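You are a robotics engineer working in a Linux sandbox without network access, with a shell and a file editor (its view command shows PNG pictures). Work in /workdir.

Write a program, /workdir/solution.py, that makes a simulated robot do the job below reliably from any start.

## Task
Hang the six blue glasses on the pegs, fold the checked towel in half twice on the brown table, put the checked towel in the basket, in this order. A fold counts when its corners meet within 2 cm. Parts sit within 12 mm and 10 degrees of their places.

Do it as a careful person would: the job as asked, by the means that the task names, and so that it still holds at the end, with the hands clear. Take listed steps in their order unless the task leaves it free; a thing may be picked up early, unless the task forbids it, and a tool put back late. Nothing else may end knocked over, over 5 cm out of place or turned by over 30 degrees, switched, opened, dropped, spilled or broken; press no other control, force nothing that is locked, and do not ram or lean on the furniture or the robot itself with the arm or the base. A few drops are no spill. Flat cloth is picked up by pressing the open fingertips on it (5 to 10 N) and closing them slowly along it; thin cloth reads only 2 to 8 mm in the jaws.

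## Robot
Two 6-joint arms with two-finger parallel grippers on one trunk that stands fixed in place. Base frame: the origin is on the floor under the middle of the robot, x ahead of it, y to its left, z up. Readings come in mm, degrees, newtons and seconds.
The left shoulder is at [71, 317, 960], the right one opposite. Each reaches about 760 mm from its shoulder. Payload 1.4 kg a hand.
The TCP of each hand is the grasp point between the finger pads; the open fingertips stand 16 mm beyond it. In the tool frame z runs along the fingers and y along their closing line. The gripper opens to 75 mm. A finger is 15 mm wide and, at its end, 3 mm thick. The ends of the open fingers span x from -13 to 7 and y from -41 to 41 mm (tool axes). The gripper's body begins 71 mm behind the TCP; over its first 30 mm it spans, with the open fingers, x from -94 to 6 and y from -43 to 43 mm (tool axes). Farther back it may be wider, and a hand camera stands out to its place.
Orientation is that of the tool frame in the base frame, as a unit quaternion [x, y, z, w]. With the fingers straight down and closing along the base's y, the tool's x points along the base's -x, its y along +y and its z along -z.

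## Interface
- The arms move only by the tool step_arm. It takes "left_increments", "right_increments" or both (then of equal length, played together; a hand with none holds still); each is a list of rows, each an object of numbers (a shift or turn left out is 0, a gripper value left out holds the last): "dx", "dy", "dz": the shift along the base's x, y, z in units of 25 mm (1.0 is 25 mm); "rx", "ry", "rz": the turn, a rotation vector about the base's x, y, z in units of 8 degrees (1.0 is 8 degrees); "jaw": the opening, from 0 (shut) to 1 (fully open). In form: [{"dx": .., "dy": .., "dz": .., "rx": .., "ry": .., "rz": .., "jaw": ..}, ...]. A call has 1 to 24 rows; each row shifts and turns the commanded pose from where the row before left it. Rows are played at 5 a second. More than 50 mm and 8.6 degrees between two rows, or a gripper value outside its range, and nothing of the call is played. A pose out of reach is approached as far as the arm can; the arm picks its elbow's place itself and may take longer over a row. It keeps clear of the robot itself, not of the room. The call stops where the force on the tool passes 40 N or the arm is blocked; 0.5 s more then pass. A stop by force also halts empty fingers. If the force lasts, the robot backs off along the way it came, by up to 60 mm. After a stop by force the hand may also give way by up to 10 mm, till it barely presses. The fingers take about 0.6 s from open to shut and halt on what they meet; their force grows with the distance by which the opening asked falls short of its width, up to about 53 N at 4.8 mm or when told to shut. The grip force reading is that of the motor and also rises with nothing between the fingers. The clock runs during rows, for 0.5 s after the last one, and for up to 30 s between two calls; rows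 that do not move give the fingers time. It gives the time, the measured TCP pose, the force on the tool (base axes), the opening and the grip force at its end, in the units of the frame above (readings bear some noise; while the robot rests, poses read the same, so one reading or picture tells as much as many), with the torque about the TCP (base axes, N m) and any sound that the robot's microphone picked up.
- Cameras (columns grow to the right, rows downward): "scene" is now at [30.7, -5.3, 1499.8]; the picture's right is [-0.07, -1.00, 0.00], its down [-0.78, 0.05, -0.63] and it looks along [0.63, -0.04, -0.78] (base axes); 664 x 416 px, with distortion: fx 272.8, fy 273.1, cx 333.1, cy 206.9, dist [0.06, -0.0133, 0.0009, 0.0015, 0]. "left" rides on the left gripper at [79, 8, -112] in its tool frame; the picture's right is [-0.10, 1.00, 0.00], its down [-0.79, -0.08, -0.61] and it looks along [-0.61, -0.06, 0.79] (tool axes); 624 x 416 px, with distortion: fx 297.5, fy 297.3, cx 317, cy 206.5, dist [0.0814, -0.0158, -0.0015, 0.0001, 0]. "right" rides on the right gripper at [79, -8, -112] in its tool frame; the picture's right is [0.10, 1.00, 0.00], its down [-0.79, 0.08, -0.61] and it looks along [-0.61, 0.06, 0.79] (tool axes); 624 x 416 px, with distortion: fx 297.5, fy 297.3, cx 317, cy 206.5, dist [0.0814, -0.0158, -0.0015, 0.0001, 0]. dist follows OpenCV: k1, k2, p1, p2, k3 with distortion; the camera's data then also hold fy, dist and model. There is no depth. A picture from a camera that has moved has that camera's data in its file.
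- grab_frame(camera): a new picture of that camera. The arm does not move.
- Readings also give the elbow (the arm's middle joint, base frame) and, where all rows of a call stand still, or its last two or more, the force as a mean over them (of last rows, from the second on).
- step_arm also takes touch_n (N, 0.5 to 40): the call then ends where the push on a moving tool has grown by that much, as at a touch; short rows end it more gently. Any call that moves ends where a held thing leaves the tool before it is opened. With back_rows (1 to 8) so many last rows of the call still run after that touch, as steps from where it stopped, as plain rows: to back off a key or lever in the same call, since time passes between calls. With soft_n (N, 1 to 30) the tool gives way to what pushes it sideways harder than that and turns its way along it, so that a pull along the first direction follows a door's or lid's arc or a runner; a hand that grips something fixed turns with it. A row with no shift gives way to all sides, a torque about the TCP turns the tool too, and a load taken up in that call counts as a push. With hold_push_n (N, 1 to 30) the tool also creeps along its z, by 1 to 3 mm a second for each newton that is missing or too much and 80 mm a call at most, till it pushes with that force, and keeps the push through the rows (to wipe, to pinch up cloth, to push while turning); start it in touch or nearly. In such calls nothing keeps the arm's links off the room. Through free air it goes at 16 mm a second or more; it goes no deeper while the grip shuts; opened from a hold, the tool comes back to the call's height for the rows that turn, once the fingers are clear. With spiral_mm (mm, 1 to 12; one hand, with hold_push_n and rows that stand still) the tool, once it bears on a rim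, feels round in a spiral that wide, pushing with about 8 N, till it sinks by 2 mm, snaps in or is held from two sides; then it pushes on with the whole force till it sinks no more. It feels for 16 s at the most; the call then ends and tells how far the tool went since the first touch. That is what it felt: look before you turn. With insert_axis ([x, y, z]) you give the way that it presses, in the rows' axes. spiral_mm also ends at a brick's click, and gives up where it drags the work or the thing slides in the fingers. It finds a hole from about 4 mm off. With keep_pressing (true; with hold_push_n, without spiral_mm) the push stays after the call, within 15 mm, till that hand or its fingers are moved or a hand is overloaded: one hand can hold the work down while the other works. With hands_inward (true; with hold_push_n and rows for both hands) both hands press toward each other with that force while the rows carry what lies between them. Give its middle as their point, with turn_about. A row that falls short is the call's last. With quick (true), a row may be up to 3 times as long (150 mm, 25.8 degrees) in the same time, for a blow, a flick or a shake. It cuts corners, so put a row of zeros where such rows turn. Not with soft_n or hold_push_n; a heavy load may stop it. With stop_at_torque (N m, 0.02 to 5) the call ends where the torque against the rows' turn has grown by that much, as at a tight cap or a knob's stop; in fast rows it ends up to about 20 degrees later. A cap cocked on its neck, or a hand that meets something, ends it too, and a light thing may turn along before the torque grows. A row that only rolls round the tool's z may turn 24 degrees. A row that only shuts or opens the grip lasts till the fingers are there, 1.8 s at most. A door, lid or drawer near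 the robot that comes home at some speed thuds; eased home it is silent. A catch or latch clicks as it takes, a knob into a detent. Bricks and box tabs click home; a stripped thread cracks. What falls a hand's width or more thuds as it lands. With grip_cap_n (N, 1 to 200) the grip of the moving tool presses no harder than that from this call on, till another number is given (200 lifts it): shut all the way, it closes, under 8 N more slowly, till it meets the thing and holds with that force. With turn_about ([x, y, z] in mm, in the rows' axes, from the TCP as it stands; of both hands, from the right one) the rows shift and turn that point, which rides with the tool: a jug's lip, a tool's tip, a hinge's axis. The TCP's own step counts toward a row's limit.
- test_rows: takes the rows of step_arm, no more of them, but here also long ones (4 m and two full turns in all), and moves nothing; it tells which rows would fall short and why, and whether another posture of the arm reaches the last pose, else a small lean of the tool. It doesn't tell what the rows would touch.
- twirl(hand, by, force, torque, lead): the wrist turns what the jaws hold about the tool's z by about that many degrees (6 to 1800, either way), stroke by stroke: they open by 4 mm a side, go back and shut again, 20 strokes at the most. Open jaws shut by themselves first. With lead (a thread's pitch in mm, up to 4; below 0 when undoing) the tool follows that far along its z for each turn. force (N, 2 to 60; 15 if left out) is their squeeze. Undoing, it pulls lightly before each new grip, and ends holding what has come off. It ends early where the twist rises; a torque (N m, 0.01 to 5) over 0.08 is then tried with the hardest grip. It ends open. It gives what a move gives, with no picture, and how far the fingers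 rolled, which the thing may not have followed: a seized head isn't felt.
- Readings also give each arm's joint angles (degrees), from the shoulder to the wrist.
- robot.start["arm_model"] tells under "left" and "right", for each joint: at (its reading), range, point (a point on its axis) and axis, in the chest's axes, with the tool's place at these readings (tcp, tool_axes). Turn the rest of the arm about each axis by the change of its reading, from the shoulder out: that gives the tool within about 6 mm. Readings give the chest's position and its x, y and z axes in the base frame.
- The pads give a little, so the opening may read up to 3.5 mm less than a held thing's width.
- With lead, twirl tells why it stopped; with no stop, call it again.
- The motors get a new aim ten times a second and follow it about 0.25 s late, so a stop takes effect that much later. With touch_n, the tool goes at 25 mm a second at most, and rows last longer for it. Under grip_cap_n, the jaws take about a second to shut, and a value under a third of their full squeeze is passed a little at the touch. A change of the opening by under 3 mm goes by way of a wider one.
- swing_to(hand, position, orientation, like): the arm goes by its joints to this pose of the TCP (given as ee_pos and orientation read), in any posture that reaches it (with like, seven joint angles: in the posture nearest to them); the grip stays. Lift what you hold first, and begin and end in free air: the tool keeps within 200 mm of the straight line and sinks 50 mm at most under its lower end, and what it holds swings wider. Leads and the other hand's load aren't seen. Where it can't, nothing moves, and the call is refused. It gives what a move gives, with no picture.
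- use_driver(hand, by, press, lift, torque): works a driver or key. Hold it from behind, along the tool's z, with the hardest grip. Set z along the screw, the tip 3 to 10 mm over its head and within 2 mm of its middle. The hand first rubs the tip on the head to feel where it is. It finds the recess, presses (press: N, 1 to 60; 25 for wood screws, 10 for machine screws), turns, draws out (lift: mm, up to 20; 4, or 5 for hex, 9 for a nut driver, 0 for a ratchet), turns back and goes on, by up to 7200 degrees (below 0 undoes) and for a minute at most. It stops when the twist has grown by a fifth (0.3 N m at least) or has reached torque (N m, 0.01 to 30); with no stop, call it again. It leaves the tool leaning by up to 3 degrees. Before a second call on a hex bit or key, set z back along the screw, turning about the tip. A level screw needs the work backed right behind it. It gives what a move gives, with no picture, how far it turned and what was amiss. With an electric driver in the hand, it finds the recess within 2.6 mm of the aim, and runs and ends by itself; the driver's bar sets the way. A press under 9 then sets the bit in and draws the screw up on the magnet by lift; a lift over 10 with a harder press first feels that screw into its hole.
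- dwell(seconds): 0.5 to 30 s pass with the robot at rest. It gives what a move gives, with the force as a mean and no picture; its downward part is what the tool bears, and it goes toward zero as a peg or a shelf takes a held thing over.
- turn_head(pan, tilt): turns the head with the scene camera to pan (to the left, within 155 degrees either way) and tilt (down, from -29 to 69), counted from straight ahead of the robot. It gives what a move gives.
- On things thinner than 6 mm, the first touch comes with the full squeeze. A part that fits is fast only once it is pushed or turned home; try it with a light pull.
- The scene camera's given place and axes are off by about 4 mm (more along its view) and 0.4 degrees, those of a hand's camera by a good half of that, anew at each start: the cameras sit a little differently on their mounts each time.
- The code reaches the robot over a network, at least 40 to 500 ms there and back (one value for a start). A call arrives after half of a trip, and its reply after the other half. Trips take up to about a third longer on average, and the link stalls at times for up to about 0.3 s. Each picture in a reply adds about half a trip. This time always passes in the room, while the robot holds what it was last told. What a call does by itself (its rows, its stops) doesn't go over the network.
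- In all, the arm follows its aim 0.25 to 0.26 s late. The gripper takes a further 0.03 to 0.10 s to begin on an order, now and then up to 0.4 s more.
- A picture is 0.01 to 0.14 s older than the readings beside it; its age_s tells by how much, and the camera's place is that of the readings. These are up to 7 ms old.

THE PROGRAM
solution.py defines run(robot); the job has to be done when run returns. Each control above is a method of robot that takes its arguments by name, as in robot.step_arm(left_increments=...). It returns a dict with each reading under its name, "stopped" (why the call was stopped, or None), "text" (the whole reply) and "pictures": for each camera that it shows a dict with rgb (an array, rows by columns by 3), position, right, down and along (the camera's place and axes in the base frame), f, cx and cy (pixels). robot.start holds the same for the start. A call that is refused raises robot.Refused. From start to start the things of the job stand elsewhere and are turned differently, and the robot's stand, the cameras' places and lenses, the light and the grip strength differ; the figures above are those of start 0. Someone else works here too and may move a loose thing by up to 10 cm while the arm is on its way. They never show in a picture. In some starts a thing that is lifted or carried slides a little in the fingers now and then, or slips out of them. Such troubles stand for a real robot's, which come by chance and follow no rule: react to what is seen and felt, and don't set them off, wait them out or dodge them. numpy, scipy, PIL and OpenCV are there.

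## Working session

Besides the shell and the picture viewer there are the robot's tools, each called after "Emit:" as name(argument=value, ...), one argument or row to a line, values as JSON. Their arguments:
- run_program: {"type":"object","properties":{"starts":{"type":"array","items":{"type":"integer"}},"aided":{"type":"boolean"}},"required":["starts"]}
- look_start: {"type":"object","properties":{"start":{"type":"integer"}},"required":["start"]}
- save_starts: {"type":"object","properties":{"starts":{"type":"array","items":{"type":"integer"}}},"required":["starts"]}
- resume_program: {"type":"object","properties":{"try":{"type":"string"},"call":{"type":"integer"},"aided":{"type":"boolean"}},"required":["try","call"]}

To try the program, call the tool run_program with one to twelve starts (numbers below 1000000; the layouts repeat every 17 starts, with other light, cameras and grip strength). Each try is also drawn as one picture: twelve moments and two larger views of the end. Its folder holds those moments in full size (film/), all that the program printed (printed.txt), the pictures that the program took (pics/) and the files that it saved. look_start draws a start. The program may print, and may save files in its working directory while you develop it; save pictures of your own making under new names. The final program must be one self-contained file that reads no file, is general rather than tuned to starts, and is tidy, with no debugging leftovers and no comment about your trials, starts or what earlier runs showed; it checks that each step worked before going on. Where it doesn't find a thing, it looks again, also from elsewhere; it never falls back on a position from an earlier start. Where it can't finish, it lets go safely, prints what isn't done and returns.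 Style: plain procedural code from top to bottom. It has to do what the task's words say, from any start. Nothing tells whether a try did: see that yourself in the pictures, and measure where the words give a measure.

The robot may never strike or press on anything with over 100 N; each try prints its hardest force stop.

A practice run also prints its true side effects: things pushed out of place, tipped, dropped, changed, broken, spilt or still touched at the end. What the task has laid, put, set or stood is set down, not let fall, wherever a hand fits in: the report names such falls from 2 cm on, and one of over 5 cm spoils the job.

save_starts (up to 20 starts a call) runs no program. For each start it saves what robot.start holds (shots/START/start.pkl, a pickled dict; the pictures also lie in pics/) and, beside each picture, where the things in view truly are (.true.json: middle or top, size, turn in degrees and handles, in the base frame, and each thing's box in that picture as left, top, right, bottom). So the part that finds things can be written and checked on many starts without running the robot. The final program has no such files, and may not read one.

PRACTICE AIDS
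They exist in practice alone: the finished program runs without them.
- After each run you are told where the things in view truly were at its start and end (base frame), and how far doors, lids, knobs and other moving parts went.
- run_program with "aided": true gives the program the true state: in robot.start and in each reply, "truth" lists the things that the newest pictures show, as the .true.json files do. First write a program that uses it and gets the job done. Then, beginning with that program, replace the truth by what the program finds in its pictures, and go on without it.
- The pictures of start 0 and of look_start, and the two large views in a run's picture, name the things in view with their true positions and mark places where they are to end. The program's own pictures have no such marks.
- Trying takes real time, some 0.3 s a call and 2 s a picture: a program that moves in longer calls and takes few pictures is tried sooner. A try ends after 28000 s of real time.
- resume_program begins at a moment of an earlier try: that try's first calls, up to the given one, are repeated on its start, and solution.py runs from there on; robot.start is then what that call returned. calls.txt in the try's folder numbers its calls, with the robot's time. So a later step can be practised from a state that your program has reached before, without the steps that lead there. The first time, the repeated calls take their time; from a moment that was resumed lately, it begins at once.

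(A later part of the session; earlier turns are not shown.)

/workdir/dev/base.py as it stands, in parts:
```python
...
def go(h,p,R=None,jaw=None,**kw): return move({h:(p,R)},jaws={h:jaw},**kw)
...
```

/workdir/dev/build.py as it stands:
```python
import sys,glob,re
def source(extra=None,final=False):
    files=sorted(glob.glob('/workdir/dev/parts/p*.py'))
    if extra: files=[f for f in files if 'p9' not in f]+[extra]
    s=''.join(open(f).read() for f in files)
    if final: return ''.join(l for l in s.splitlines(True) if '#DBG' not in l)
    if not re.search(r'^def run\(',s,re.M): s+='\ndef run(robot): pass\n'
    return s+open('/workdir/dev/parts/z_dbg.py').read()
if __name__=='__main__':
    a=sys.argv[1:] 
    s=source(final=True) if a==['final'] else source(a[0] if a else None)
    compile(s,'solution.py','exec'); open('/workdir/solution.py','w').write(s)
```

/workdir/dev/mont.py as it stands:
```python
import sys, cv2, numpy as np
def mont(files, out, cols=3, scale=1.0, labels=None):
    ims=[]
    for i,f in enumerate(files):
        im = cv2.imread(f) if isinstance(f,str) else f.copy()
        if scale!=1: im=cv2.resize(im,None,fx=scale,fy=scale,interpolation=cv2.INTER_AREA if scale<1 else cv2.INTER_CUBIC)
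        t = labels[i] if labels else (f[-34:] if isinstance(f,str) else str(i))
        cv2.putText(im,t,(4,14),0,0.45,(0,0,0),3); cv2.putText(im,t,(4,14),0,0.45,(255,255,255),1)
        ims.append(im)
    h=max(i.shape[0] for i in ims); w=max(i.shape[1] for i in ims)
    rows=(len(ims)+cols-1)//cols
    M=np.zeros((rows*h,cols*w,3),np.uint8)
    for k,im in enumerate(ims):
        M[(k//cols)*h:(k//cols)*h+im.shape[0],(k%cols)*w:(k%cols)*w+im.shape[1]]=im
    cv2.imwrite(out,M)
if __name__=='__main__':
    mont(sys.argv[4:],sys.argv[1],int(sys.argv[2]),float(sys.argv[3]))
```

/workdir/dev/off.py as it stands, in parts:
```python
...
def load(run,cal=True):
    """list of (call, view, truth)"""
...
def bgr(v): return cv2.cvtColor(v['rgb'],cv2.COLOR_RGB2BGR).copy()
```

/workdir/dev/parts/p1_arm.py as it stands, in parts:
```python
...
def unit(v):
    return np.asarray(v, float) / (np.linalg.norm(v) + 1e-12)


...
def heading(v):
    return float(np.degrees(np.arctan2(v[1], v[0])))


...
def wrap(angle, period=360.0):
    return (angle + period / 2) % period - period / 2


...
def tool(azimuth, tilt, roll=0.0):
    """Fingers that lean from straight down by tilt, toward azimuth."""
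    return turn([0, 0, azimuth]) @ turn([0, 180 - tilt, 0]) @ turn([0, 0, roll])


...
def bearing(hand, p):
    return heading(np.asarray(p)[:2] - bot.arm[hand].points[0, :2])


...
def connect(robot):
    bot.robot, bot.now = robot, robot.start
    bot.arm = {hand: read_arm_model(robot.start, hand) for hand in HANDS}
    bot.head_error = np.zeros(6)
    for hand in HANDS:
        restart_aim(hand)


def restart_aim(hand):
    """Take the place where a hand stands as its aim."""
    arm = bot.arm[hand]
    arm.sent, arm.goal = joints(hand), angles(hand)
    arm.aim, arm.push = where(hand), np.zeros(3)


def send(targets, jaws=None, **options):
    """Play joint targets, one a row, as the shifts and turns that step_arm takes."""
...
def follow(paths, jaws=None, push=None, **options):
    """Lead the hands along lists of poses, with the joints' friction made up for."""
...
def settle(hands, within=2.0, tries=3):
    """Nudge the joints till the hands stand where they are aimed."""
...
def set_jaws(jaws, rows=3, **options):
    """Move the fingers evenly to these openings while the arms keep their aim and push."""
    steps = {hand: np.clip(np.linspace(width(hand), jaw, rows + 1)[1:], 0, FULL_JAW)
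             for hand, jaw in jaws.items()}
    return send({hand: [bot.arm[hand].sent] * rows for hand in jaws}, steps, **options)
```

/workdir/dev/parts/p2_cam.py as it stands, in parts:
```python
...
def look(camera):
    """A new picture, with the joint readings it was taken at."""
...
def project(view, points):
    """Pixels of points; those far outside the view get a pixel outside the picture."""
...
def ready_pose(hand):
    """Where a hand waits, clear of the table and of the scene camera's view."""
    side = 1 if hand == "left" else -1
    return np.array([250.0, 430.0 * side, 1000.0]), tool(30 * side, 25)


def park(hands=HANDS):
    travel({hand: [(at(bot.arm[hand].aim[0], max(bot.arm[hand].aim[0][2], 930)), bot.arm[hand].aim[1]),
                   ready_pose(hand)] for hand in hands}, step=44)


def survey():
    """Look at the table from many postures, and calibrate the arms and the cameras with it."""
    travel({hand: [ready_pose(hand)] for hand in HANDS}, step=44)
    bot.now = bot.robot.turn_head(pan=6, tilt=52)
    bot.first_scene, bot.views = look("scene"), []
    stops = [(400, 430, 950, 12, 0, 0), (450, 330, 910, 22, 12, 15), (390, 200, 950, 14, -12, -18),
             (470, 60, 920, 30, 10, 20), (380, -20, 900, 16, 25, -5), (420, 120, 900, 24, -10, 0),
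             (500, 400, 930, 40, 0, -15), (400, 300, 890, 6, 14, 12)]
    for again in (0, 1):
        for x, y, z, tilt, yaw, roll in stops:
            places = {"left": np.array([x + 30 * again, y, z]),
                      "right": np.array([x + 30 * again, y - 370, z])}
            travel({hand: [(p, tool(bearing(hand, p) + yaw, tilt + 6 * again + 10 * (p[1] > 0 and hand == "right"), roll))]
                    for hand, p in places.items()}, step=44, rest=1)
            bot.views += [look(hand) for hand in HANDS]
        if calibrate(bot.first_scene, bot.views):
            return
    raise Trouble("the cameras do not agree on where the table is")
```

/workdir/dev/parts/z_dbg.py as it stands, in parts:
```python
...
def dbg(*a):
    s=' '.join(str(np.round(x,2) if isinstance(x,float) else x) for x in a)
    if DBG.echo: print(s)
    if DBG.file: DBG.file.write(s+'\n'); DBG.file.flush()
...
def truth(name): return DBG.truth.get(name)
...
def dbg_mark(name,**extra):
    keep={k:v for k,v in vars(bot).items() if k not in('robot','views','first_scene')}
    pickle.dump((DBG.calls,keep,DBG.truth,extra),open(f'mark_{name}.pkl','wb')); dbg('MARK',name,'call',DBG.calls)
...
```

```bash
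cd /workdir/dev; sed -i 's/(400, 300, 890, 6, 14, 12)/(400, 300, 905, 6, 14, 12)/; s/(380, -20, 900, 16, 25, -5), (420, 120, 900,/(380, -20, 905, 16, 25, -5), (420, 120, 905,/' parts/p2_cam.py
cat > e3.py <<'EOF'

def closing(axis_heading, p, hand, tilt=0.0):
    """tool with closing line horizontal along heading"""
    az = bearing(hand, p)
    az = az + wrap(axis_heading + 90 - az, 180)
    return tool(az, tilt)

def run(robot):
    connect(robot)
    C = np.array(truth('checked towel')['own_corners']); cen=np.array(truth('checked towel')['centre'])
    fx = robot.start['pictures']['scene']['f']
    survey()
    park()
    dbg_mark('cal')
    look('scene')
    tip = C[3]; inward = unit((cen - tip)[:2])
    key = int(round(cen[1]))
    mode, opening, inset = {118: ('own', 30, 32), 18: ('hold', 30, 32), -32: ('own', 24, 22)}.get(key, ('hold', 24, 22))
    dbg('mode', key, mode, opening, inset)
    p = at(tip[:2] + inward * inset, TABLE)
    R = closing(heading(inward), p, 'left', 8)
    go('left', (p + UP * 90, R), jaw=opening, rest=1); settle(['left']); look('left')
    go('left', (p + UP * 22, R), step=20, rest=1); settle(['left']); look('left')
    if mode == 'own':
        go('left', (p + UP * 3, R), step=6)
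        follow({'left': [(p, R)] * 4}, push={'left': -UP * 8})
        look('left')
        set_jaws({'left': 0}, rows=10)
    else:
        go('left', (p + UP * 10, R), step=6)
        send({'left': [bot.arm['left'].sent] * 18}, {'left': np.r_[[opening] * 7, np.linspace(opening, 0, 10), 0]}, hold_push_n=7)
        dbg(bot.now['text'][:400])
        restart_aim('left')
    look('left')
    go('left', (p + UP * 60, R), step=15); look('left')
    top = np.array([400, cen[1] + 60, 1200.]); az = bearing('left', top)
    go('left', (at(cen[:2] + [-60, 60], 1000), tool(az, 30)), (top, tool(az, 50)), step=30, rest=3)
    dbg_mark('hang')
    bot.now = robot.turn_head(pan=10, tilt=42)
    look('scene'); look('left')
    go('right', (np.array([330, cen[1] - 200, 930.]), tool(70, 55)), rest=1); look('right')
    bot.now = robot.turn_head(pan=6, tilt=52)
    go('right', ready_pose('right'))
    a = np.array([500, cen[1] - 100, 1150.]); b = np.array([500, cen[1] + 140, 800.])
    go('left', (np.array([440, cen[1] - 60, 1150.]), tool(bearing('left', a), 55)), (b, tool(bearing('left', b), 20)), step=25, rest=2)
    look('scene'); look('left')
EOF
python3 build.py e3.py
```

```text
(no output)
```

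Emit:
run_program(
  starts=[3,4,5,10],
  aided=true,
)

```text
start 3: the program ran to its end; ended at 89 s after 58 calls; force stops 0; side effects: red towel is still touched; picture: runs/006_start3/film.png
truly, at the start (base frame, mm): blue glass middle [490.0, 521.0, 801.0], turned -86.0 degrees; blue glass middle [496.0, 434.0, 801.0], turned -86.0 degrees; blue glass middle [502.0, 346.0, 801.0], turned -86.0 degrees; blue glass middle [400.0, 515.0, 801.0], turned -86.0 degrees; blue glass middle [406.0, 427.0, 801.0], turned -86.0 degrees; blue glass middle [412.0, 340.0, 801.0], turned -86.0 degrees; checked towel middle [521.0, 118.0, 774.0], its own corners [[510.0, 139.0, 751.0], [525.0, 23.0, 763.0], [530.0, 114.0, 813.0], [509.0, 256.0, 751.0]], 21% lying open; brown table top [695.0, -144.0, 750.0], turned -90.0 degrees; towel basket top [538.0, -289.0, 754.0], turned -66.0 degrees; draining tray middle [451.0, 430.0, 755.0], turned -86.0 degrees; basket middle [538.0, -289.0, 775.0], turned -66.0 degrees
truly, at the end (base frame, mm): blue glass middle [496.0, 434.0, 801.0], turned -86.0 degrees; blue glass middle [502.0, 346.0, 801.0], turned -86.0 degrees; blue glass middle [406.0, 427.0, 801.0], turned -86.0 degrees; blue glass middle [412.0, 340.0, 801.0], turned -86.0 degrees; checked towel middle [479.0, 153.0, 771.0], its own corners [[432.0, 170.0, 778.0], [445.0, 65.0, 751.0], [520.0, 100.0, 751.0], [513.0, 272.0, 771.0]], 27% lying open; brown table top [695.0, -144.0, 750.0], turned -90.0 degrees; towel basket top [538.0, -289.0, 754.0], turned -66.0 degrees; draining tray middle [451.0, 430.0, 755.0], turned -86.0 degrees; glass stand middle [650.0, 460.0, 787.0], turned -90.0 degrees; basket middle [538.0, -289.0, 775.0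], turned -66.0 degrees

start 4: the program ran to its end; ended at 79 s after 58 calls; force stops 0; side effects: red towel is still touched; picture: runs/006_start4/film.png
truly, at the start (base frame, mm): blue glass middle [458.0, 373.0, 801.0], turned -97.0 degrees; blue glass middle [447.0, 286.0, 801.0], turned -97.0 degrees; blue glass middle [437.0, 199.0, 801.0], turned -97.0 degrees; blue glass middle [368.0, 384.0, 801.0], turned -97.0 degrees; blue glass middle [358.0, 297.0, 801.0], turned -97.0 degrees; blue glass middle [347.0, 210.0, 801.0], turned -97.0 degrees; checked towel middle [471.0, -32.0, 774.0], its own corners [[460.0, -11.0, 751.0], [474.0, -127.0, 763.0], [480.0, -36.0, 813.0], [459.0, 106.0, 751.0]], 21% lying open; towel basket top [440.0, -409.0, 754.0], turned -89.0 degrees; draining tray middle [403.0, 292.0, 755.0], turned -97.0 degrees; basket middle [440.0, -409.0, 775.0], turned -89.0 degrees
truly, at the end (base frame, mm): blue glass middle [447.0, 286.0, 801.0], turned -97.0 degrees; blue glass middle [437.0, 199.0, 801.0], turned -97.0 degrees; blue glass middle [358.0, 297.0, 801.0], turned -97.0 degrees; blue glass middle [347.0, 210.0, 801.0], turned -97.0 degrees; checked towel middle [475.0, -36.0, 770.0], its own corners [[477.0, 42.0, 751.0], [456.0, -121.0, 751.0], [521.0, -31.0, 751.0], [525.0, 129.0, 779.0]], 27% lying open; brown table top [645.0, -294.0, 750.0], turned -90.0 degrees; towel basket top [440.0, -409.0, 754.0], turned -89.0 degrees; glass stand middle [600.0, 310.0, 787.0], turned -90.0 degrees; draining tray middle [403.0, 292.0, 755.0], turned -97.0 degrees; basket middle [440.0, -409.0, 775.0], turned -89.0 degrees; large soup plate middle [890.0, -40.0, 769.0], turned 160.0 degrees

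start 5: the program ran to its end; ended at 76 s after 57 calls; force stops 0; side effects: red towel is still touched; picture: runs/006_start5/film.png
truly, at the start (base frame, mm): blue glass middle [493.0, 536.0, 801.0], turned -87.0 degrees; blue glass middle [497.0, 449.0, 801.0], turned -87.0 degrees; blue glass middle [502.0, 361.0, 801.0], turned -87.0 degrees; blue glass middle [403.0, 532.0, 801.0], turned -87.0 degrees; blue glass middle [408.0, 444.0, 801.0], turned -87.0 degrees; blue glass middle [412.0, 356.0, 801.0], turned -87.0 degrees; checked towel middle [521.0, 118.0, 774.0], its own corners [[510.0, 139.0, 751.0], [525.0, 23.0, 763.0], [530.0, 114.0, 813.0], [509.0, 256.0, 751.0]], 21% lying open; brown table top [695.0, -144.0, 750.0], turned -90.0 degrees; towel basket top [541.0, -297.0, 754.0], turned -89.0 degrees; draining tray middle [452.0, 446.0, 755.0], turned -87.0 degrees
truly, at the end (base frame, mm): blue glass middle [497.0, 449.0, 801.0], turned -87.0 degrees; blue glass middle [502.0, 361.0, 801.0], turned -87.0 degrees; blue glass middle [408.0, 444.0, 801.0], turned -87.0 degrees; blue glass middle [412.0, 356.0, 801.0], turned -87.0 degrees; checked towel middle [495.0, 133.0, 770.0], its own corners [[423.0, 168.0, 751.0], [496.0, 100.0, 751.0], [453.0, 116.0, 751.0], [507.0, 273.0, 774.0]], 29% lying open; brown table top [695.0, -144.0, 750.0], turned -90.0 degrees; towel basket top [541.0, -297.0, 754.0], turned -89.0 degrees; draining tray middle [452.0, 446.0, 755.0], turned -87.0 degrees; glass stand middle [650.0, 460.0, 787.0], turned -90.0 degrees; basket middle [541.0, -297.0, 775.0], turned -89.0 degrees

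start 10: the program ran to its end; ended at 85 s after 56 calls; force stops 0; side effects: red towel is still touched; picture: runs/006_start10/film.png
truly, at the start (base frame, mm): blue glass middle [491.0, 435.0, 801.0], turned -86.0 degrees; blue glass middle [497.0, 347.0, 801.0], turned -86.0 degrees; blue glass middle [503.0, 260.0, 801.0], turned -86.0 degrees; blue glass middle [401.0, 429.0, 801.0], turned -86.0 degrees; blue glass middle [407.0, 341.0, 801.0], turned -86.0 degrees; blue glass middle [413.0, 254.0, 801.0], turned -86.0 degrees; checked towel middle [521.0, 18.0, 774.0], its own corners [[510.0, 39.0, 751.0], [524.0, -77.0, 763.0], [530.0, 14.0, 813.0], [509.0, 156.0, 751.0]], 21% lying open; brown table top [695.0, -244.0, 750.0], turned -90.0 degrees; towel basket top [529.0, -326.0, 754.0], turned -68.0 degrees; draining tray middle [452.0, 344.0, 755.0], turned -86.0 degrees
truly, at the end (base frame, mm): blue glass middle [497.0, 347.0, 801.0], turned -86.0 degrees; blue glass middle [503.0, 260.0, 801.0], turned -86.0 degrees; blue glass middle [407.0, 341.0, 801.0], turned -86.0 degrees; blue glass middle [413.0, 254.0, 801.0], turned -86.0 degrees; checked towel middle [513.0, 20.0, 766.0], its own corners [[457.0, 98.0, 751.0], [501.0, -43.0, 751.0], [487.0, -10.0, 751.0], [537.0, 171.0, 751.0]], 29% lying open; brown table top [695.0, -244.0, 750.0], turned -90.0 degrees; towel basket top [529.0, -326.0, 754.0], turned -68.0 degrees; draining tray middle [452.0, 344.0, 755.0], turned -86.0 degrees; glass stand middle [650.0, 360.0, 787.0], turned -90.0 degrees; basket middle [529.0, -326.0, 775.0], turned -68.0 degrees; large soup plate middle [940.0, 10.0, 769.0], turned 160.0 degrees
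```

```bash
cd /workdir; cut -c1-230 runs/006_start3/log.txt | grep -v 'look left\|look right' | sed -n '1,200p' | cut -c1-215; ls runs/006_start3 runs/006_start3/pics | head -60
```

```text
   [1] t=3.1 real=3   l:[ 251.   434.2 1003.2] off[1.  4.2 3.2] rot[ 0.6 -0.6  0.7] held[ 0.9 -1.   1.5 -1.2  0.9  1.8] F[0.0, 1.1, 2.4] w75.0/0.0 r:[ 250.3 -429.   997.5] off[ 0.3  1.  -2.5] rot[-0.   0.5  0.2] hel
   [3] look scene [[510, 139, 751], [525, 23, 763], [530, 114, 813], [509, 256, 751]] 0.21 824.0
   [4] t=9.3 real=9   l:[396.4 428.9 951.2] off[-3.6 -1.1  1.2] rot[0.3 1.1 1.2] held[ 0.1  1.  -0.6  0.3 -0.5  0.2] F[-3.1, -0.5, -1.2] w75.0/0.1 r:[396.7  60.2 953.1] off[-3.3  0.2  3.1] rot[0.1 0.2 1.2] held[ 0.2
   [7] t=12.2 real=14   l:[452.7 329.8 913.8] off[ 2.7 -0.2  3.8] rot[ 0.9 -0.7 -1. ] held[-0.1  0.7  1.2 -1.2  0.5 -0.9] F[0.4, 0.5, 2.2] w75.0/0.2 r:[452.5 -39.6 905.2] off[ 2.5  0.4 -4.8] rot[ 0.6  0.4 -1.3] held
   [10] t=15.2 real=20   l:[386.8 196.7 953.3] off[-3.2 -3.3  3.3] rot[-0.5  0.4  0.8] held[ 0.  -0.8 -0.7  0.7 -0.9  0.5] F[-0.6, 0.3, -1.0] w75.0/0.2 r:[ 387.8 -176.3  950.9] off[-2.2 -6.3  0.9] rot[-0.9  0.4  1.1
   [13] t=18.7 real=26   l:[471.6  60.6 923.5] off[1.6 0.6 3.5] rot[ 0.4 -0.7 -0.7] held[ 0.3  1.4 -0.9 -1.5  0.7 -0.8] F[-3.1, 3.0, -1.2] w75.0/0.1 r:[ 470.3 -311.4  921.1] off[ 0.3 -1.4  1.1] rot[ 0.7  0.1 -1.1] h
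   [16] t=21.8 real=30   l:[373.6 -20.5 906.7] off[-6.4 -0.5  1.7] rot[0.  0.7 0.5] held[-0.1  1.6 -1.4  0.8 -0.9  0.7] F[-3.0, 4.5, -0.7] w75.0/0.0 r:[ 374.4 -390.6  906.2] off[-5.6 -0.6  1.2] rot[-0.5  1.   0.6] h
   [19] t=24.7 real=36   l:[423.4 121.7 907.7] off[3.4 1.7 2.7] rot[ 0.  -0.8  0.2] held[-0.1 -0.9  1.2 -1.3 -1.4 -1.6] F[2.3, -1.5, 0.7] w75.0/0.1 r:[ 421.8 -248.2  904.7] off[ 1.8  1.8 -0.3] rot[-0.  -0.3 -0.3] he
   [22] t=28.8 real=41   l:[502.9 404.4 932.8] off[2.9 4.4 2.8] rot[ 0.2 -0.5  1.3] held[-0.1  0.8 -0.3 -1.5  0.3  1. ] F[-3.0, -0.7, -0.8] w75.0/0.2 r:[497.8  34.1 934.9] off[-2.2  4.1  4.9] rot[-0.3 -0.6  1.4] hel
   [25] t=32.5 real=47   l:[395.6 303.1 905.7] off[-4.4  3.1  0.7] rot[ 0.8  0.7 -1.3] held[ 0.3  1.4 -1.3  0.9  0.4 -0.5] F[-2.8, 0.7, -0.8] w75.0/0.1 r:[395.9 -68.5 907. ] off[-4.1  1.5  2. ] rot[-0.1  0.9 -1.1] h
calib [(86, 1.35), (97, 1.1)] 290 64 
 [-0.2  1.2 -1.4  3.5  0.8 -1.2 -0.4  0.1  0.1  0.   0.4 -0.5  0.1  0.   0.   0.1  0.4  0.1  0.1  0.2  0.1 -0.  -0.  -0. ] 
 [ 0.6 -0.6  1.7 -1.1  1.4 -2.1  0.3  0.3 -0.1 -0.   0.3  0.2  0.1  0.   0.   0.1  0.3  0.1  0.7 -0.8 -0.3  0.  -0.   0. ] [ 1.7 -0.4 -2.4  0.3 -0.   0.4]
   [28] t=40.8 real=61   l:[ 251.7  431.6 1003.4] off[1.7 1.6 3.4] rot[ 1.2 -1.2 -1. ] held[-0.3 -0.   0.7  0.2 -0.9 -0.8] F[1.3, -0.5, 2.0] w75.0/0.1 r:[ 246.2 -428.8 1000.8] off[-3.8  1.2  0.8] rot[-0.4  0.3  0.8]
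MARK cal call 28
   [29] look scene [[510, 139, 751], [525, 23, 763], [530, 114, 813], [509, 256, 751]] 0.21 824.0
mode 118 own 30 32
   [30] t=44.4 real=66   l:[509.4 221.5 840.8] off[-2.4 -2.6  0.8] rot[-0.2  0.6 -1.1] held[ 0.1  0.9 -0.5  0.7 -0.7 -1. ] F[-4.5, 0.4, -0.6] w30.4/0.0
   [31] t=45.6 real=67   l:[515.1 224.8 839.4] off[ 3.4  0.6 -0.6] rot[ 0.3 -0.6  0.7] held[-0.3  0.8  1.3 -1.   0.4  0.9] F[1.3, 0.0, 0.6] w30.4/0.1
   [32] t=46.8 real=68   l:[506.  225.3 837.5] off[-5.8  1.2 -2.5] rot[ 0.1  1.4 -1. ] held[-0.3 -1.2  1.1  0.4 -0.7 -0.5] F[5.0, -2.3, 0.6] w30.4/0.1
   [33] t=48.0 real=70   l:[510.9 223.3 836.7] off[-0.8 -0.9 -3.3] rot[-0.4  0.3  0.7] held[-0.2 -1.4  1.  -1.  -0.5  0.8] F[3.5, -1.1, -0.2] w30.4/0.1
   [35] t=50.2 real=75   l:[514.7 222.3 776.2] off[ 2.9 -1.9  4.2] rot[-0.7 -0.7  1.2] held[-0.2  1.6  1.1 -1.3 -0.7  0.6] F[0.9, -0.8, 1.4] w30.4/0.0
   [36] t=51.4 real=80   l:[514.2 226.5 771.1] off[ 2.5  2.4 -0.9] rot[ 0.4 -0.5 -0.5] held[-0.2  1.5  1.  -0.9  0.5 -0.8] F[0.1, -0.4, 0.8] w30.4/0.1
   [37] t=52.6 real=85   l:[500.7 226.  767.7] off[-11.    1.8  -4.3] rot[0.3 2.6 1. ] held[-0.2  1.   0.9 -0.6 -0.9  0.6] F[-3.1, 0.7, 0.1] w30.4/0.1
   [38] t=53.8 real=91   l:[510.5 225.6 768.4] off[-1.3  1.4 -3.6] rot[ 0.1  0.5 -0.7] held[-0.2 -1.4  1.1 -1.3 -0.8 -0.7] F[1.9, -0.9, -0.2] w30.4/0.1
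   [40] t=55.8 real=102   l:[515.7 223.6 755.1] off[ 3.9 -0.6  2.1] rot[-0.6 -1.  -1.3] held[-0.2  1.5  0.8 -0.6 -0.5 -0.5] F[0.0, -0.4, 0.6] w30.4/0.0
   [41] t=57.4 real=110   l:[513.7 224.  746.9] off[ 1.9 -0.2 -3.1] rot[-0.5 -0.4 -1.4] held[-0.2  3.3  2.1 -1.2 -0.3 -0.4] F[-0.5, 0.6, 8.2] w30.4/0.0
   [43] t=62.0 real=131   l:[512.9 228.  746.1] off[ 1.2  3.8 -3.9] rot[ 0.2 -0.2 -1.5] held[-0.   3.2  2.1 -1.4 -0.9  0. ] F[-2.9, 0.4, 8.7] w1.9/50.1
   [45] t=64.5 real=144   l:[508.4 227.8 806.3] off[-3.3  3.7 -3.7] rot[-0.1  0.8 -1.4] held[ 0.1 -1.3 -1.5  1.5 -0.6  0. ] F[0.2, 0.6, -1.4] w1.9/49.8
   [47] t=69.1 real=165   l:[ 391.7  180.3 1204.8] off[-8.3  2.3  4.8] rot[-0.5  0.3  1.8] held[-0.3 -0.5  0.1 -0.3 -0.4 -0.2] F[-0.8, 1.0, -2.6] w1.6/49.9
MARK hang call 47
   [49] look scene [[359, 189, 964], [395, 193, 810], [427, 167, 911], [410, 189, 1171]] 0.14 1221.0
   [51] t=75.7 real=190   r:[331.4 -80.1 927.5] off[ 1.4  1.9 -2.5] rot[-0.2 -0.5  0.7] held[ 0.1  0.4 -1.1 -0.7 -1.1 -1.1] F[-1.1, -1.3, -0.7] w75.0/0.1
   [54] t=81.7 real=212   r:[ 250.5 -428.1  997.8] off[ 0.5  1.9 -2.2] rot[ 0.9  0.5 -0.4] held[-0.6  0.4 -0.9  1.2  1.2  1.1] F[-0.5, 0.9, -1.8] w75.0/0.1
   [55] t=87.3 real=234   l:[502.7 260.9 801.6] off[2.7 2.9 1.6] rot[ 1.  -1.  -1.3] held[-0.4  1.5 -1.5 -0.6  0.5 -0.1] F[-2.2, 0.0, 1.3] w1.6/50.1
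   [56] t=88.3 real=238   l:[504.7 260.4 803. ] off[4.7 2.4 3. ] rot[ 0.9 -1.3 -1.3] held[-0.4  1.5 -1.2 -0.6  0.6 -0.1] F[-4.2, 0.4, 0.6] w1.6/49.8
   [57] look scene [[432, 170, 778], [445, 65, 751], [520, 100, 751], [513, 271, 771]] 0.27 817.0
END real 242.99
runs/006_start3:
calls.txt
film
film.png
log.pkl
log.txt
mark_cal.pkl
mark_hang.pkl
pics
printed.txt
solution.py

runs/006_start3/pics:
000_left.json
000_left.png
000_right.json
000_right.png
000_scene.json
000_scene.png
003_scene.json
003_scene.png
005_left.json
005_left.png
006_right.json
006_right.png
009_left.json
009_left.png
010_right.json
010_right.png
013_left.json
013_left.png
014_right.json
014_right.png
016_left.json
016_left.png
017_right.json
017_right.png
020_left.json
020_left.png
021_right.json
021_right.png
023_left.json
023_left.png
024_right.json
024_right.png
027_left.json
027_left.png
028_right.json
028_right.png
030_left.json
030_left.png
031_right.json
031_right.png
034_scene.json
034_scene.png
040_left.json
040_left.png
046_left.json
046_left.png
049_left.json
```

```bash
cd /workdir; for s in 4 5 10; do echo == $s; sed -n '/calib/,$p' runs/006_start$s/log.txt | cut -c1-230; done
```

```text
== 4
calib [(78, 1.04), (72, 1.43)] 261 48 
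 [-0.2  0.1 -0.   3.6  0.2  1.2 -0.2  0.2 -0.2 -0.1 -0.   0.   0.2  0.   0.   0.2  0.3  0.1  0.6 -0.3 -0.7 -0.1 -0.   0. ] 
 [ 0.2  3.2 -3.   5.6  1.1  2.4 -0.9 -0.4 -0.3  0.1  0.3 -0.4  0.1  0.   0.   0.2  0.4 -0.  -0.2  0.1  0.5 -0.1  0.  -0. ] [-2.2  3.3 -5.7  0.6 -0.4 -0.5]
   [28] t=34.7 real=55   l:[ 251.2  431.7 1004.4] off[1.2 1.7 4.4] rot[ 1.2 -0.9 -0.9] held[-0.4 -0.4  1.2 -1.  -1.1 -0.8] F[1.4, 0.6, 2.1] w75.0/0.0 r:[ 250.8 -431.8 1005.7] off[ 0.8 -1.8  5.7] rot[-1.6 -0.8  0.4] held[-0.8 -0.1 
MARK cal call 28
   [29] look scene [[460, -11, 751], [474, -127, 763], [480, -36, 813], [459, 106, 751]] 0.21 824.0
mode -32 own 24 22
   [30] t=38.3 real=59   l:[458.8  80.1 842.3] off[-2.1 -4.   2.3] rot[-0.7  0.4  0.9] held[ 0.1  1.2 -0.6  1.  -0.5  0.6] F[-4.9, 3.1, 0.7] w24.4/0.1
   [31] t=39.4 real=60   l:[463.1  83.9 842.3] off[ 2.2 -0.2  2.3] rot[ 0.2 -0.5 -1.2] held[ 0.2  1.1  1.5 -1.5  0.7 -0.4] F[0.5, -0.2, 1.2] w24.4/0.0
   [32] t=40.4 real=61   l:[459.3  81.3 837.3] off[-1.7 -2.8 -2.7] rot[-0.4  0.2  0.5] held[ 0.1  1.1  0.9 -0.9 -0.6  0.8] F[-1.5, 0.7, 0.0] w24.4/0.0
   [33] t=41.6 real=62   l:[459.3  84.8 842.5] off[-1.6  0.7  2.5] rot[ 0.6  0.4 -1.1] held[ 0.1  0.9  0.1  0.   0.7 -0.6] F[-4.4, 2.8, -0.4] w24.4/0.1
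   [34] look left [[460, -11, 751], [474, -127, 763], [480, -36, 813], [459, 106, 751]] 0.21 824.0
   [35] t=43.5 real=65   l:[463.2  84.3 772.4] off[2.3 0.2 0.4] rot[ 0.3 -0.9 -1.5] held[ 0.1  1.4  0.6 -0.7  0.5 -0.4] F[0.8, -0.6, 0.7] w24.4/0.0
   [36] t=44.6 real=66   l:[457.3  83.  772.7] off[-3.6 -1.1  0.7] rot[0.1 0.7 0.5] held[ 0.1  1.3 -0.7  0.4 -0.8  0.8] F[-4.2, 2.2, 1.0] w24.4/0.1
   [37] t=45.6 real=67   l:[463.   81.1 772.3] off[ 2.1 -3.   0.3] rot[-0.2 -0.2 -1.1] held[ 0.1  0.8  0.2 -1.6 -0.7 -0.6] F[-3.7, 1.7, 0.4] w24.4/0.1
   [38] t=46.6 real=71   l:[463.9  77.8 770.7] off[ 3.  -6.3 -1.3] rot[-0.8 -0.5  0.7] held[ 0.  -1.5  1.7 -1.1 -0.6  0.5] F[3.2, -2.1, -0.6] w24.4/0.1
   [39] look left [[460, -11, 751], [474, -127, 763], [480, -36, 813], [459, 106, 751]] 0.21 824.0
   [40] t=48.2 real=76   l:[462.9  78.2 757.7] off[ 2.  -5.9  4.7] rot[-1.  -0.4  1.1] held[ 0.1  1.5  1.5 -1.6 -0.6  0.4] F[-0.1, 0.7, 0.2] w24.4/0.2
   [41] t=49.8 real=83   l:[460.8  78.7 750.9] off[-0.1 -5.4  0.9] rot[-0.9 -0.4  1. ] held[ 0.   4.   1.8 -1.3 -0.1  0.4] F[0.0, -0.4, 11.8] w24.4/1.0
   [42] look left [[460, -11, 751], [474, -127, 763], [481, -33, 810], [454, 105, 751]] 0.21 821.0
   [43] t=54.4 real=106   l:[460.   83.2 750.9] off[-0.9 -0.9  0.9] rot[-0.1 -0.1  1.1] held[ 0.2  4.   1.8 -1.9 -0.7  0.6] F[-2.0, 1.0, 11.8] w2.0/49.9
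   [44] look left [[460, -11, 751], [474, -127, 766], [503, -15, 778], [455, 99, 751]] 0.21 819.0
   [45] t=56.5 real=118   l:[457.8  82.6 806.4] off[-3.1 -1.5 -3.6] rot[-0.6  1.   1.1] held[ 0.4 -1.5 -1.1  1.4 -0.3  0.7] F[-1.2, 0.7, -1.9] w2.0/50.0
   [46] look left [[460, -11, 751], [475, -127, 767], [508, -15, 772], [456, 102, 789]] 0.22 825.0
   [47] t=61.1 real=143   l:[ 399.5   28.3 1193.9] off[-0.5  0.3 -6.1] rot[-0.1  1.1  1.3] held[ 0.3  2.  -3.7  2.6  0.2  0.3] F[1.3, -0.6, -0.2] w1.9/49.6
MARK hang call 47
   [49] look scene [[350, 72, 954], [412, -15, 794], [464, 39, 906], [425, 43, 1172]] 0.12 1212.0
   [50] look left [[362, 68, 951], [410, -18, 794], [457, 44, 906], [425, 43, 1173]] 0.12 1212.0
   [51] t=66.8 real=165   r:[ 326.8 -232.7  928.7] off[-3.2 -0.7 -1.3] rot[-0.1  0.4  0.2] held[ 0.5  1.2 -1.2  0.7 -1.2 -1.1] F[-1.7, 1.4, -1.2] w75.0/0.1
   [52] look right [[353, 74, 954], [416, -7, 794], [469, 39, 907], [425, 43, 1172]] 0.12 1212.0
   [54] t=72.2 real=187   r:[ 249.3 -427.8  999.1] off[-0.7  2.2 -0.9] rot[0.6 0.3 0.2] held[-0.5  0.9 -1.   1.1  1.4  1.7] F[-0.9, 0.8, -3.0] w75.0/0.0
   [55] t=77.7 real=207   l:[506.5 109.8 802.1] off[6.5 1.8 2.1] rot[ 0.5 -1.3 -1.4] held[-0.2  1.  -0.5 -1.   0.7  0. ] F[-4.6, 1.6, 0.5] w1.9/49.9
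   [56] t=78.5 real=211   l:[506.2 109.9 801.3] off[6.2 1.9 1.3] rot[ 0.5 -1.2 -1.4] held[-0.2  0.9 -0.5 -1.   0.7  0. ] F[-3.5, 1.3, 0.3] w1.9/49.2
   [57] look scene [[477, 42, 751], [456, -121, 751], [521, -31, 751], [525, 129, 779]] 0.27 813.0
   [58] look left [[477, 42, 751], [456, -121, 751], [521, -31, 751], [525, 129, 779]] 0.27 813.0
END real 215.39
== 5
calib [(87, 1.24), (92, 1.21)] 291 59 
 [-1.3 -1.2  1.4 -1.  -2.4  1.5  0.3  0.4 -0.5 -0.1  0.1 -0.3  0.   0.   0.   0.3  0.4  0.1  1.  -0.4 -0.6  0.  -0.   0.1] 
 [-0.6 -0.5  0.5  0.5 -2.1  0.8 -0.1  0.5 -0.8 -0.5  0.5 -0.4  0.   0.   0.   0.1  0.3  0.2 -0.  -0.3 -0.7  0.1 -0.  -0. ] [-1.8 -0.6  5.9  0.   0.2 -0.4]
   [28] t=32.9 real=54   l:[ 246.   428.2 1001.7] off[-4.  -1.8  1.7] rot[-0.   0.5 -0.9] held[-0.2 -0.7  1.2  0.4 -0.9 -0.7] F[2.5, 0.8, 1.7] w75.0/0.1 r:[ 251.1 -430.3 1003.9] off[ 1.1 -0.3  3.9] rot[-0.8 -0.4  1. ] held[-0.7 -0
MARK cal call 28
   [29] look scene [[510, 139, 751], [525, 23, 763], [530, 114, 813], [509, 256, 751]] 0.21 824.0
mode 118 own 30 32
   [30] t=36.0 real=57   l:[508.9 222.1 840.3] off[-2.9 -2.1  0.3] rot[-0.2  0.4 -1.2] held[ 0.1  1.3 -1.3  1.3 -0.7 -0.9] F[-4.6, 0.0, -0.5] w30.4/0.0
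   [31] t=37.0 real=58   l:[516.3 224.  841.3] off[ 4.6 -0.1  1.3] rot[ 0.1 -1.2  0.8] held[-0.3  1.5 -1.3 -0.4  0.5  0.7] F[-5.2, -0.2, -0.2] w30.4/0.1
   [32] t=38.0 real=59   l:[512.2 224.9 841.1] off[0.4 0.8 1.1] rot[ 0.2 -0.2 -0.7] held[-0.3  1.6 -1.2  1.3 -1.1 -0.9] F[-3.4, 0.3, -0.4] w30.4/0.1
   [33] look left [[510, 139, 751], [525, 23, 763], [530, 114, 813], [509, 256, 751]] 0.21 824.0
   [34] t=39.6 real=64   l:[514.  225.4 771.5] off[ 2.2  1.3 -0.5] rot[-0.5 -0.4 -1.1] held[-0.1  1.1  0.9 -0.9 -0.5 -0.4] F[0.1, -1.1, 0.8] w30.4/0.0
   [35] t=40.6 real=67   l:[507.8 224.6 769.7] off[-4.   0.4 -2.3] rot[0.2 0.6 0.6] held[0.2 1.1 0.4 1.2 0.7 0.9] F[0.1, 0.5, 1.6] w30.4/0.1
   [36] t=41.6 real=71   l:[509.5 225.8 772.4] off[-2.3  1.7  0.4] rot[ 0.6  0.6 -0.5] held[ 0.2  1.  -0.6  0.5  0.5 -1.1] F[-5.0, 2.2, 0.9] w30.4/0.0
   [37] t=42.5 real=73   l:[517.1 221.4 772.2] off[ 5.3 -2.7  0.2] rot[-0.5 -1.1  1. ] held[ 0.2  1.  -0.6 -0.4 -0.8  0.4] F[-1.9, 0.6, 0.9] w30.4/0.1
   [38] look left [[510, 139, 751], [525, 23, 763], [530, 114, 812], [508, 256, 751]] 0.21 824.0
   [39] t=44.0 real=81   l:[514.9 219.8 755.8] off[ 3.2 -4.3  2.8] rot[-0.9 -1.2  1. ] held[ 0.2  1.9  0.2 -0.3 -0.6  0.5] F[-0.2, -0.2, 1.5] w30.4/0.1
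   [40] t=45.4 real=89   l:[515.4 219.5 751.9] off[ 3.6 -4.6  1.9] rot[-0.9 -1.2  1.2] held[ 0.2  4.2  1.6 -0.8 -0.4  0.3] F[-0.5, 0.7, 10.4] w30.5/0.2
   [41] look left [[510, 139, 751], [524, 23, 764], [532, 120, 807], [502, 249, 760]] 0.21 820.0
   [42] t=53.1 real=126   l:[515.  225.8 751.7] off[3.3 1.7 1.7] rot[ 0.5 -1.1  1.5] held[ 0.4  4.2  1.6 -1.1 -1.8  0.4] F[-1.4, 2.5, 11.9] w3.4/8.1
   [43] look left [[510, 139, 751], [525, 24, 765], [546, 129, 794], [503, 248, 751]] 0.21 817.0
   [44] t=54.9 real=137   l:[509.7 220.  808.2] off[-2.1 -4.1 -1.8] rot[-0.7  0.6  1.3] held[ 0.2 -1.4 -1.   1.3 -0.5  0.2] F[-0.3, 0.5, -0.7] w1.9/55.2
   [45] look left [[510, 139, 751], [525, 23, 766], [553, 130, 791], [501, 234, 784]] 0.22 826.0
   [46] t=59.2 real=157   l:[ 393.8  179.  1203.4] off[-6.2  1.   3.4] rot[-0.7  0.2  1.4] held[-0.1 -0.5 -0.5  0.5  0.2  0. ] F[0.8, -0.2, -1.0] w1.9/54.8
MARK hang call 46
   [48] look scene [[345, 190, 976], [429, 241, 817], [383, 170, 915], [407, 189, 1183]] 0.13 1226.0
   [49] look left [[345, 189, 975], [431, 242, 817], [379, 170, 916], [407, 189, 1183]] 0.13 1226.0
   [50] t=64.6 real=177   r:[331.5 -83.5 928.3] off[ 1.5 -1.5 -1.7] rot[-0.1 -0.3  0.4] held[ 0.8  0.7 -1.  -1.5 -0.7 -0.8] F[-2.5, -1.1, -0.3] w75.0/0.0
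   [51] look right [[343, 184, 976], [425, 237, 816], [379, 162, 916], [407, 188, 1183]] 0.13 1227.0
   [53] t=69.9 real=197   r:[ 249.2 -428.6  999.8] off[-0.8  1.4 -0.2] rot[ 0.7  0.5 -0.2] held[-0.3  0.6 -0.5  0.8  1.3  1.5] F[-0.2, 0.9, -1.7] w75.0/0.1
   [54] t=75.3 real=220   l:[502.8 262.  801.2] off[2.8 4.  1.2] rot[ 0.6 -0.7 -1.2] held[-0.   1.3 -1.1 -1.   1.  -0. ] F[-3.8, 0.4, 0.3] w1.9/55.1
   [55] t=76.1 real=224   l:[504.3 262.  801.8] off[4.3 4.  1.8] rot[ 0.6 -1.  -1.3] held[-0.   1.3 -1.  -0.8  1.   0.1] F[-3.2, -0.5, -0.5] w1.9/54.8
   [56] look scene [[423, 168, 751], [496, 100, 751], [453, 116, 751], [507, 273, 774]] 0.29 812.0
   [57] look left [[423, 168, 751], [496, 100, 751], [453, 116, 751], [507, 273, 774]] 0.29 812.0
END real 226.79
== 10
calib [(65, 1.33), (96, 0.92)] 231 53 
 [-0.4  1.9 -1.8  4.9  0.8 -3.7 -0.7 -0.5 -0.  -0.1  0.6 -0.3  0.1  0.   0.   0.1  0.5  0.2  0.2  0.1 -0.1 -0.  -0.  -0.1] 
 [ 1.5 -0.7  1.5 -1.   2.1  1.5  0.1  0.6  0.  -0.1  0.3  0.   0.2  0.  -0.   0.1  0.3  0.   1.5 -0.2 -0.1  0.  -0.   0. ] [ 3.8 -1.3 -6.4  0.2  0.3 -0. ]
   [28] t=37.9 real=58   l:[ 250.6  433.2 1002.3] off[0.6 3.2 2.3] rot[ 1.2 -0.6 -1. ] held[-0.1 -0.6  1.  -0.9 -1.1 -0.4] F[1.2, 0.5, 2.4] w75.0/0.1 r:[ 247.6 -424.2 1000.4] off[-2.4  5.8  0.4] rot[-0.6  0.5  0.7] held[-2.  -0.1 
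MARK cal call 28
   [29] look scene [[510, 39, 751], [524, -77, 763], [530, 14, 813], [509, 156, 751]] 0.21 824.0
mode 18 hold 30 32
   [30] t=41.8 real=63   l:[512.5 119.8 838.5] off[ 0.8 -4.3 -1.5] rot[-0.5  0.   0.9] held[ 0.1  0.5 -0.2  1.4 -0.8 -0.7] F[-5.9, 2.3, -1.5] w30.1/0.1
   [31] t=42.9 real=64   l:[504.7 125.1 835.8] off[-7.1  1.  -4.2] rot[ 0.9  1.9 -1. ] held[ 0.  -2.   1.8 -0.4  0.8 -0.8] F[4.7, -1.7, 0.4] w30.1/0.1
   [32] t=44.0 real=65   l:[510.8 123.3 835.6] off[-1.  -0.8 -4.4] rot[0.4 0.4 0.5] held[-0.5 -2.8  2.2 -1.6  0.6  0.8] F[6.4, -3.4, -0.1] w30.1/0.0
   [33] t=45.2 real=67   l:[510.1 126.3 839.2] off[-1.7  2.2 -0.8] rot[-0.1  0.2 -0.7] held[-0.3 -2.1  0.8 -0.9 -0.7 -0.6] F[2.7, -1.3, -0.9] w30.1/0.1
   [34] look left [[510, 39, 751], [524, -77, 763], [530, 14, 813], [509, 156, 751]] 0.21 824.0
   [35] t=47.2 real=71   l:[515.2 124.2 773.6] off[3.5 0.  1.6] rot[-0.5 -0.5 -1.2] held[-0.2  1.   1.5 -1.3 -0.7 -0.4] F[-0.1, -1.0, 1.0] w30.1/0.0
   [36] t=48.4 real=75   l:[516.6 123.8 772.7] off[ 4.8 -0.4  0.7] rot[-0.3 -0.9  0.8] held[-0.2  1.   1.9 -0.9  0.9  0.9] F[-0.8, 0.8, 1.2] w30.1/0.0
   [37] t=49.5 real=80   l:[506.3 129.5 768.5] off[-5.4  5.4 -3.5] rot[ 1.1  1.2 -0.6] held[-0.3  0.8  1.5  0.5  0.4 -0.7] F[1.3, -0.1, 1.3] w30.1/0.1
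   [38] t=50.8 real=85   l:[515.6 123.3 772.9] off[ 3.8 -0.9  0.9] rot[-0.5 -0.7  1. ] held[-0.2 -0.9 -0.8 -0.7 -0.8  0.7] F[-0.2, 0.8, -0.3] w30.1/0.0
   [39] look left [[510, 39, 751], [524, -77, 763], [530, 14, 812], [509, 156, 751]] 0.21 824.0
   [40] t=52.5 real=93   l:[514.4 120.6 762.2] off[ 2.7 -3.6  2.2] rot[-0.9 -0.7  1.5] held[-0.4  1.6  0.6 -0.8 -0.8  0.2] F[1.4, 0.0, 0.4] w30.1/0.1
   [41] t=58.8 real=124   l:[514.1 120.2 746.7] off[  2.3  -3.9 -13.3] rot[-0.8  0.6  1.6] held[-0.3 -1.5  2.9 -1.3 -0.4  0.2] F[-6.8, 2.9, 7.3] w1.6/56.7
clock: 58.8
left_ee_pos: [530.2, 104.5, 768.6]
left_orientation: [-0.088, 0.991, -0.033, 0.097]
left_contact_force: [-6.8, 2.9, 7.3]
left_mean force: [-4.87, 2.16, 6.18]
left_moment: [0.09, 0.06, -0.02]
left_width: 1.6
left_finger_force: 56.7
left_joint angles: [20.5, 62.8, 0.0, 56.7, 48.9, 91.4, 30.5]
left_elbow: [299.0, 211.1, 1081.0]
right_ee_pos: [249.4, -426.0, 1022.9]
right_orientation: [0.2
   [42] look left [[510, 39, 751], [525, -77, 766], [546, 29, 794], [514, 140, 767]] 0.21 818.0
   [43] t=61.0 real=135   l:[511.3 127.7 778.4] off[ -0.4   3.6 -31.6] rot[ 0.3  0.7 -0.5] held[ 0.1 -3.5 -3.8  5.9  1.1 -1. ] F[0.6, -0.3, -1.8] w1.6/55.8
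   [44] look left [[510, 39, 751], [525, -77, 766], [552, 34, 778], [512, 147, 751]] 0.21 821.0
   [45] t=65.5 real=158   l:[ 402.7   77.8 1168.3] off[  2.7  -0.2 -31.7] rot[0.1 1.7 1.7] held[  0.5   4.7 -14.4   9.2   0.5   0.1] F[-0.4, 1.2, -1.3] w1.6/56.1
MARK hang call 45
   [47] look scene [[354, 111, 937], [471, 61, 775], [426, 97, 878], [435, 86, 1139]] 0.12 1185.0
   [48] look left [[355, 107, 936], [476, 61, 776], [414, 90, 875], [435, 86, 1139]] 0.13 1185.0
   [49] t=71.7 real=182   r:[ 331.5 -182.4  929.5] off[ 1.5 -0.4 -0.5] rot[-0.4 -0.9  0.4] held[ 0.3  1.2 -1.2 -1.1 -1.3 -1. ] F[-2.3, 0.4, -0.7] w75.0/0.1
   [50] look right [[356, 109, 936], [481, 64, 776], [418, 93, 876], [435, 86, 1139]] 0.13 1185.0
   [52] t=77.5 real=203   r:[ 249.5 -427.6  999. ] off[-0.5  2.4 -1. ] rot[ 0.6  0.3 -0.1] held[-0.5  1.  -1.   1.1  1.4  1.5] F[-1.3, 1.3, -2.0] w75.0/0.0
   [53] t=83.0 real=226   l:[507.6 156.5 773.2] off[  7.6  -1.5 -26.8] rot[ 0.2 -1.2 -0.9] held[-0.4 -2.3 -2.1  4.   0.9 -0.8] F[-3.9, 0.8, 0.0] w1.6/56.3
   [54] t=83.9 real=230   l:[508.8 156.1 774.2] off[  8.8  -1.9 -25.8] rot[ 0.1 -1.4 -0.9] held[-0.4 -2.3 -1.9  4.   0.9 -0.8] F[-3.4, -0.9, 0.2] w1.6/55.9
   [55] look scene [[457, 98, 751], [501, -43, 751], [487, -10, 751], [537, 171, 751]] 0.29 805.0
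   [56] look left [[457, 98, 751], [501, -43, 751], [487, -10, 751], [537, 171, 751]] 0.29 805.0
END real 233.72
```

```bash
cd /workdir/dev; cat > show.py <<'EOF'
import sys
from off import *
run,first=sys.argv[1],int(sys.argv[2]); last=int(sys.argv[3]) if len(sys.argv)>3 else 10**6
cols=int(sys.argv[4]) if len(sys.argv)>4 else 3; sc=float(sys.argv[5]) if len(sys.argv)>5 else 1
V=[v for v in load(run) if first<=v['call']<=last]
ims=[]
for v in V:
    im=bgr(v); t=v['truth'].get('checked towel')
    if t:
        for i,p in enumerate(project(v,np.array(t['own_corners']))):
            cv2.circle(im,tuple(p.astype(int).tolist()),5,(255,255,0)); cv2.putText(im,str(i),tuple((p+6).astype(int).tolist()),0,.45,(255,255,0))
    ims.append(im)
mont(ims,'m1.png',cols,sc,[f"{v['call']} {v['name']}" for v in V])
EOF
python3 show.py 006_start3 34
```

```text
(no output)
```

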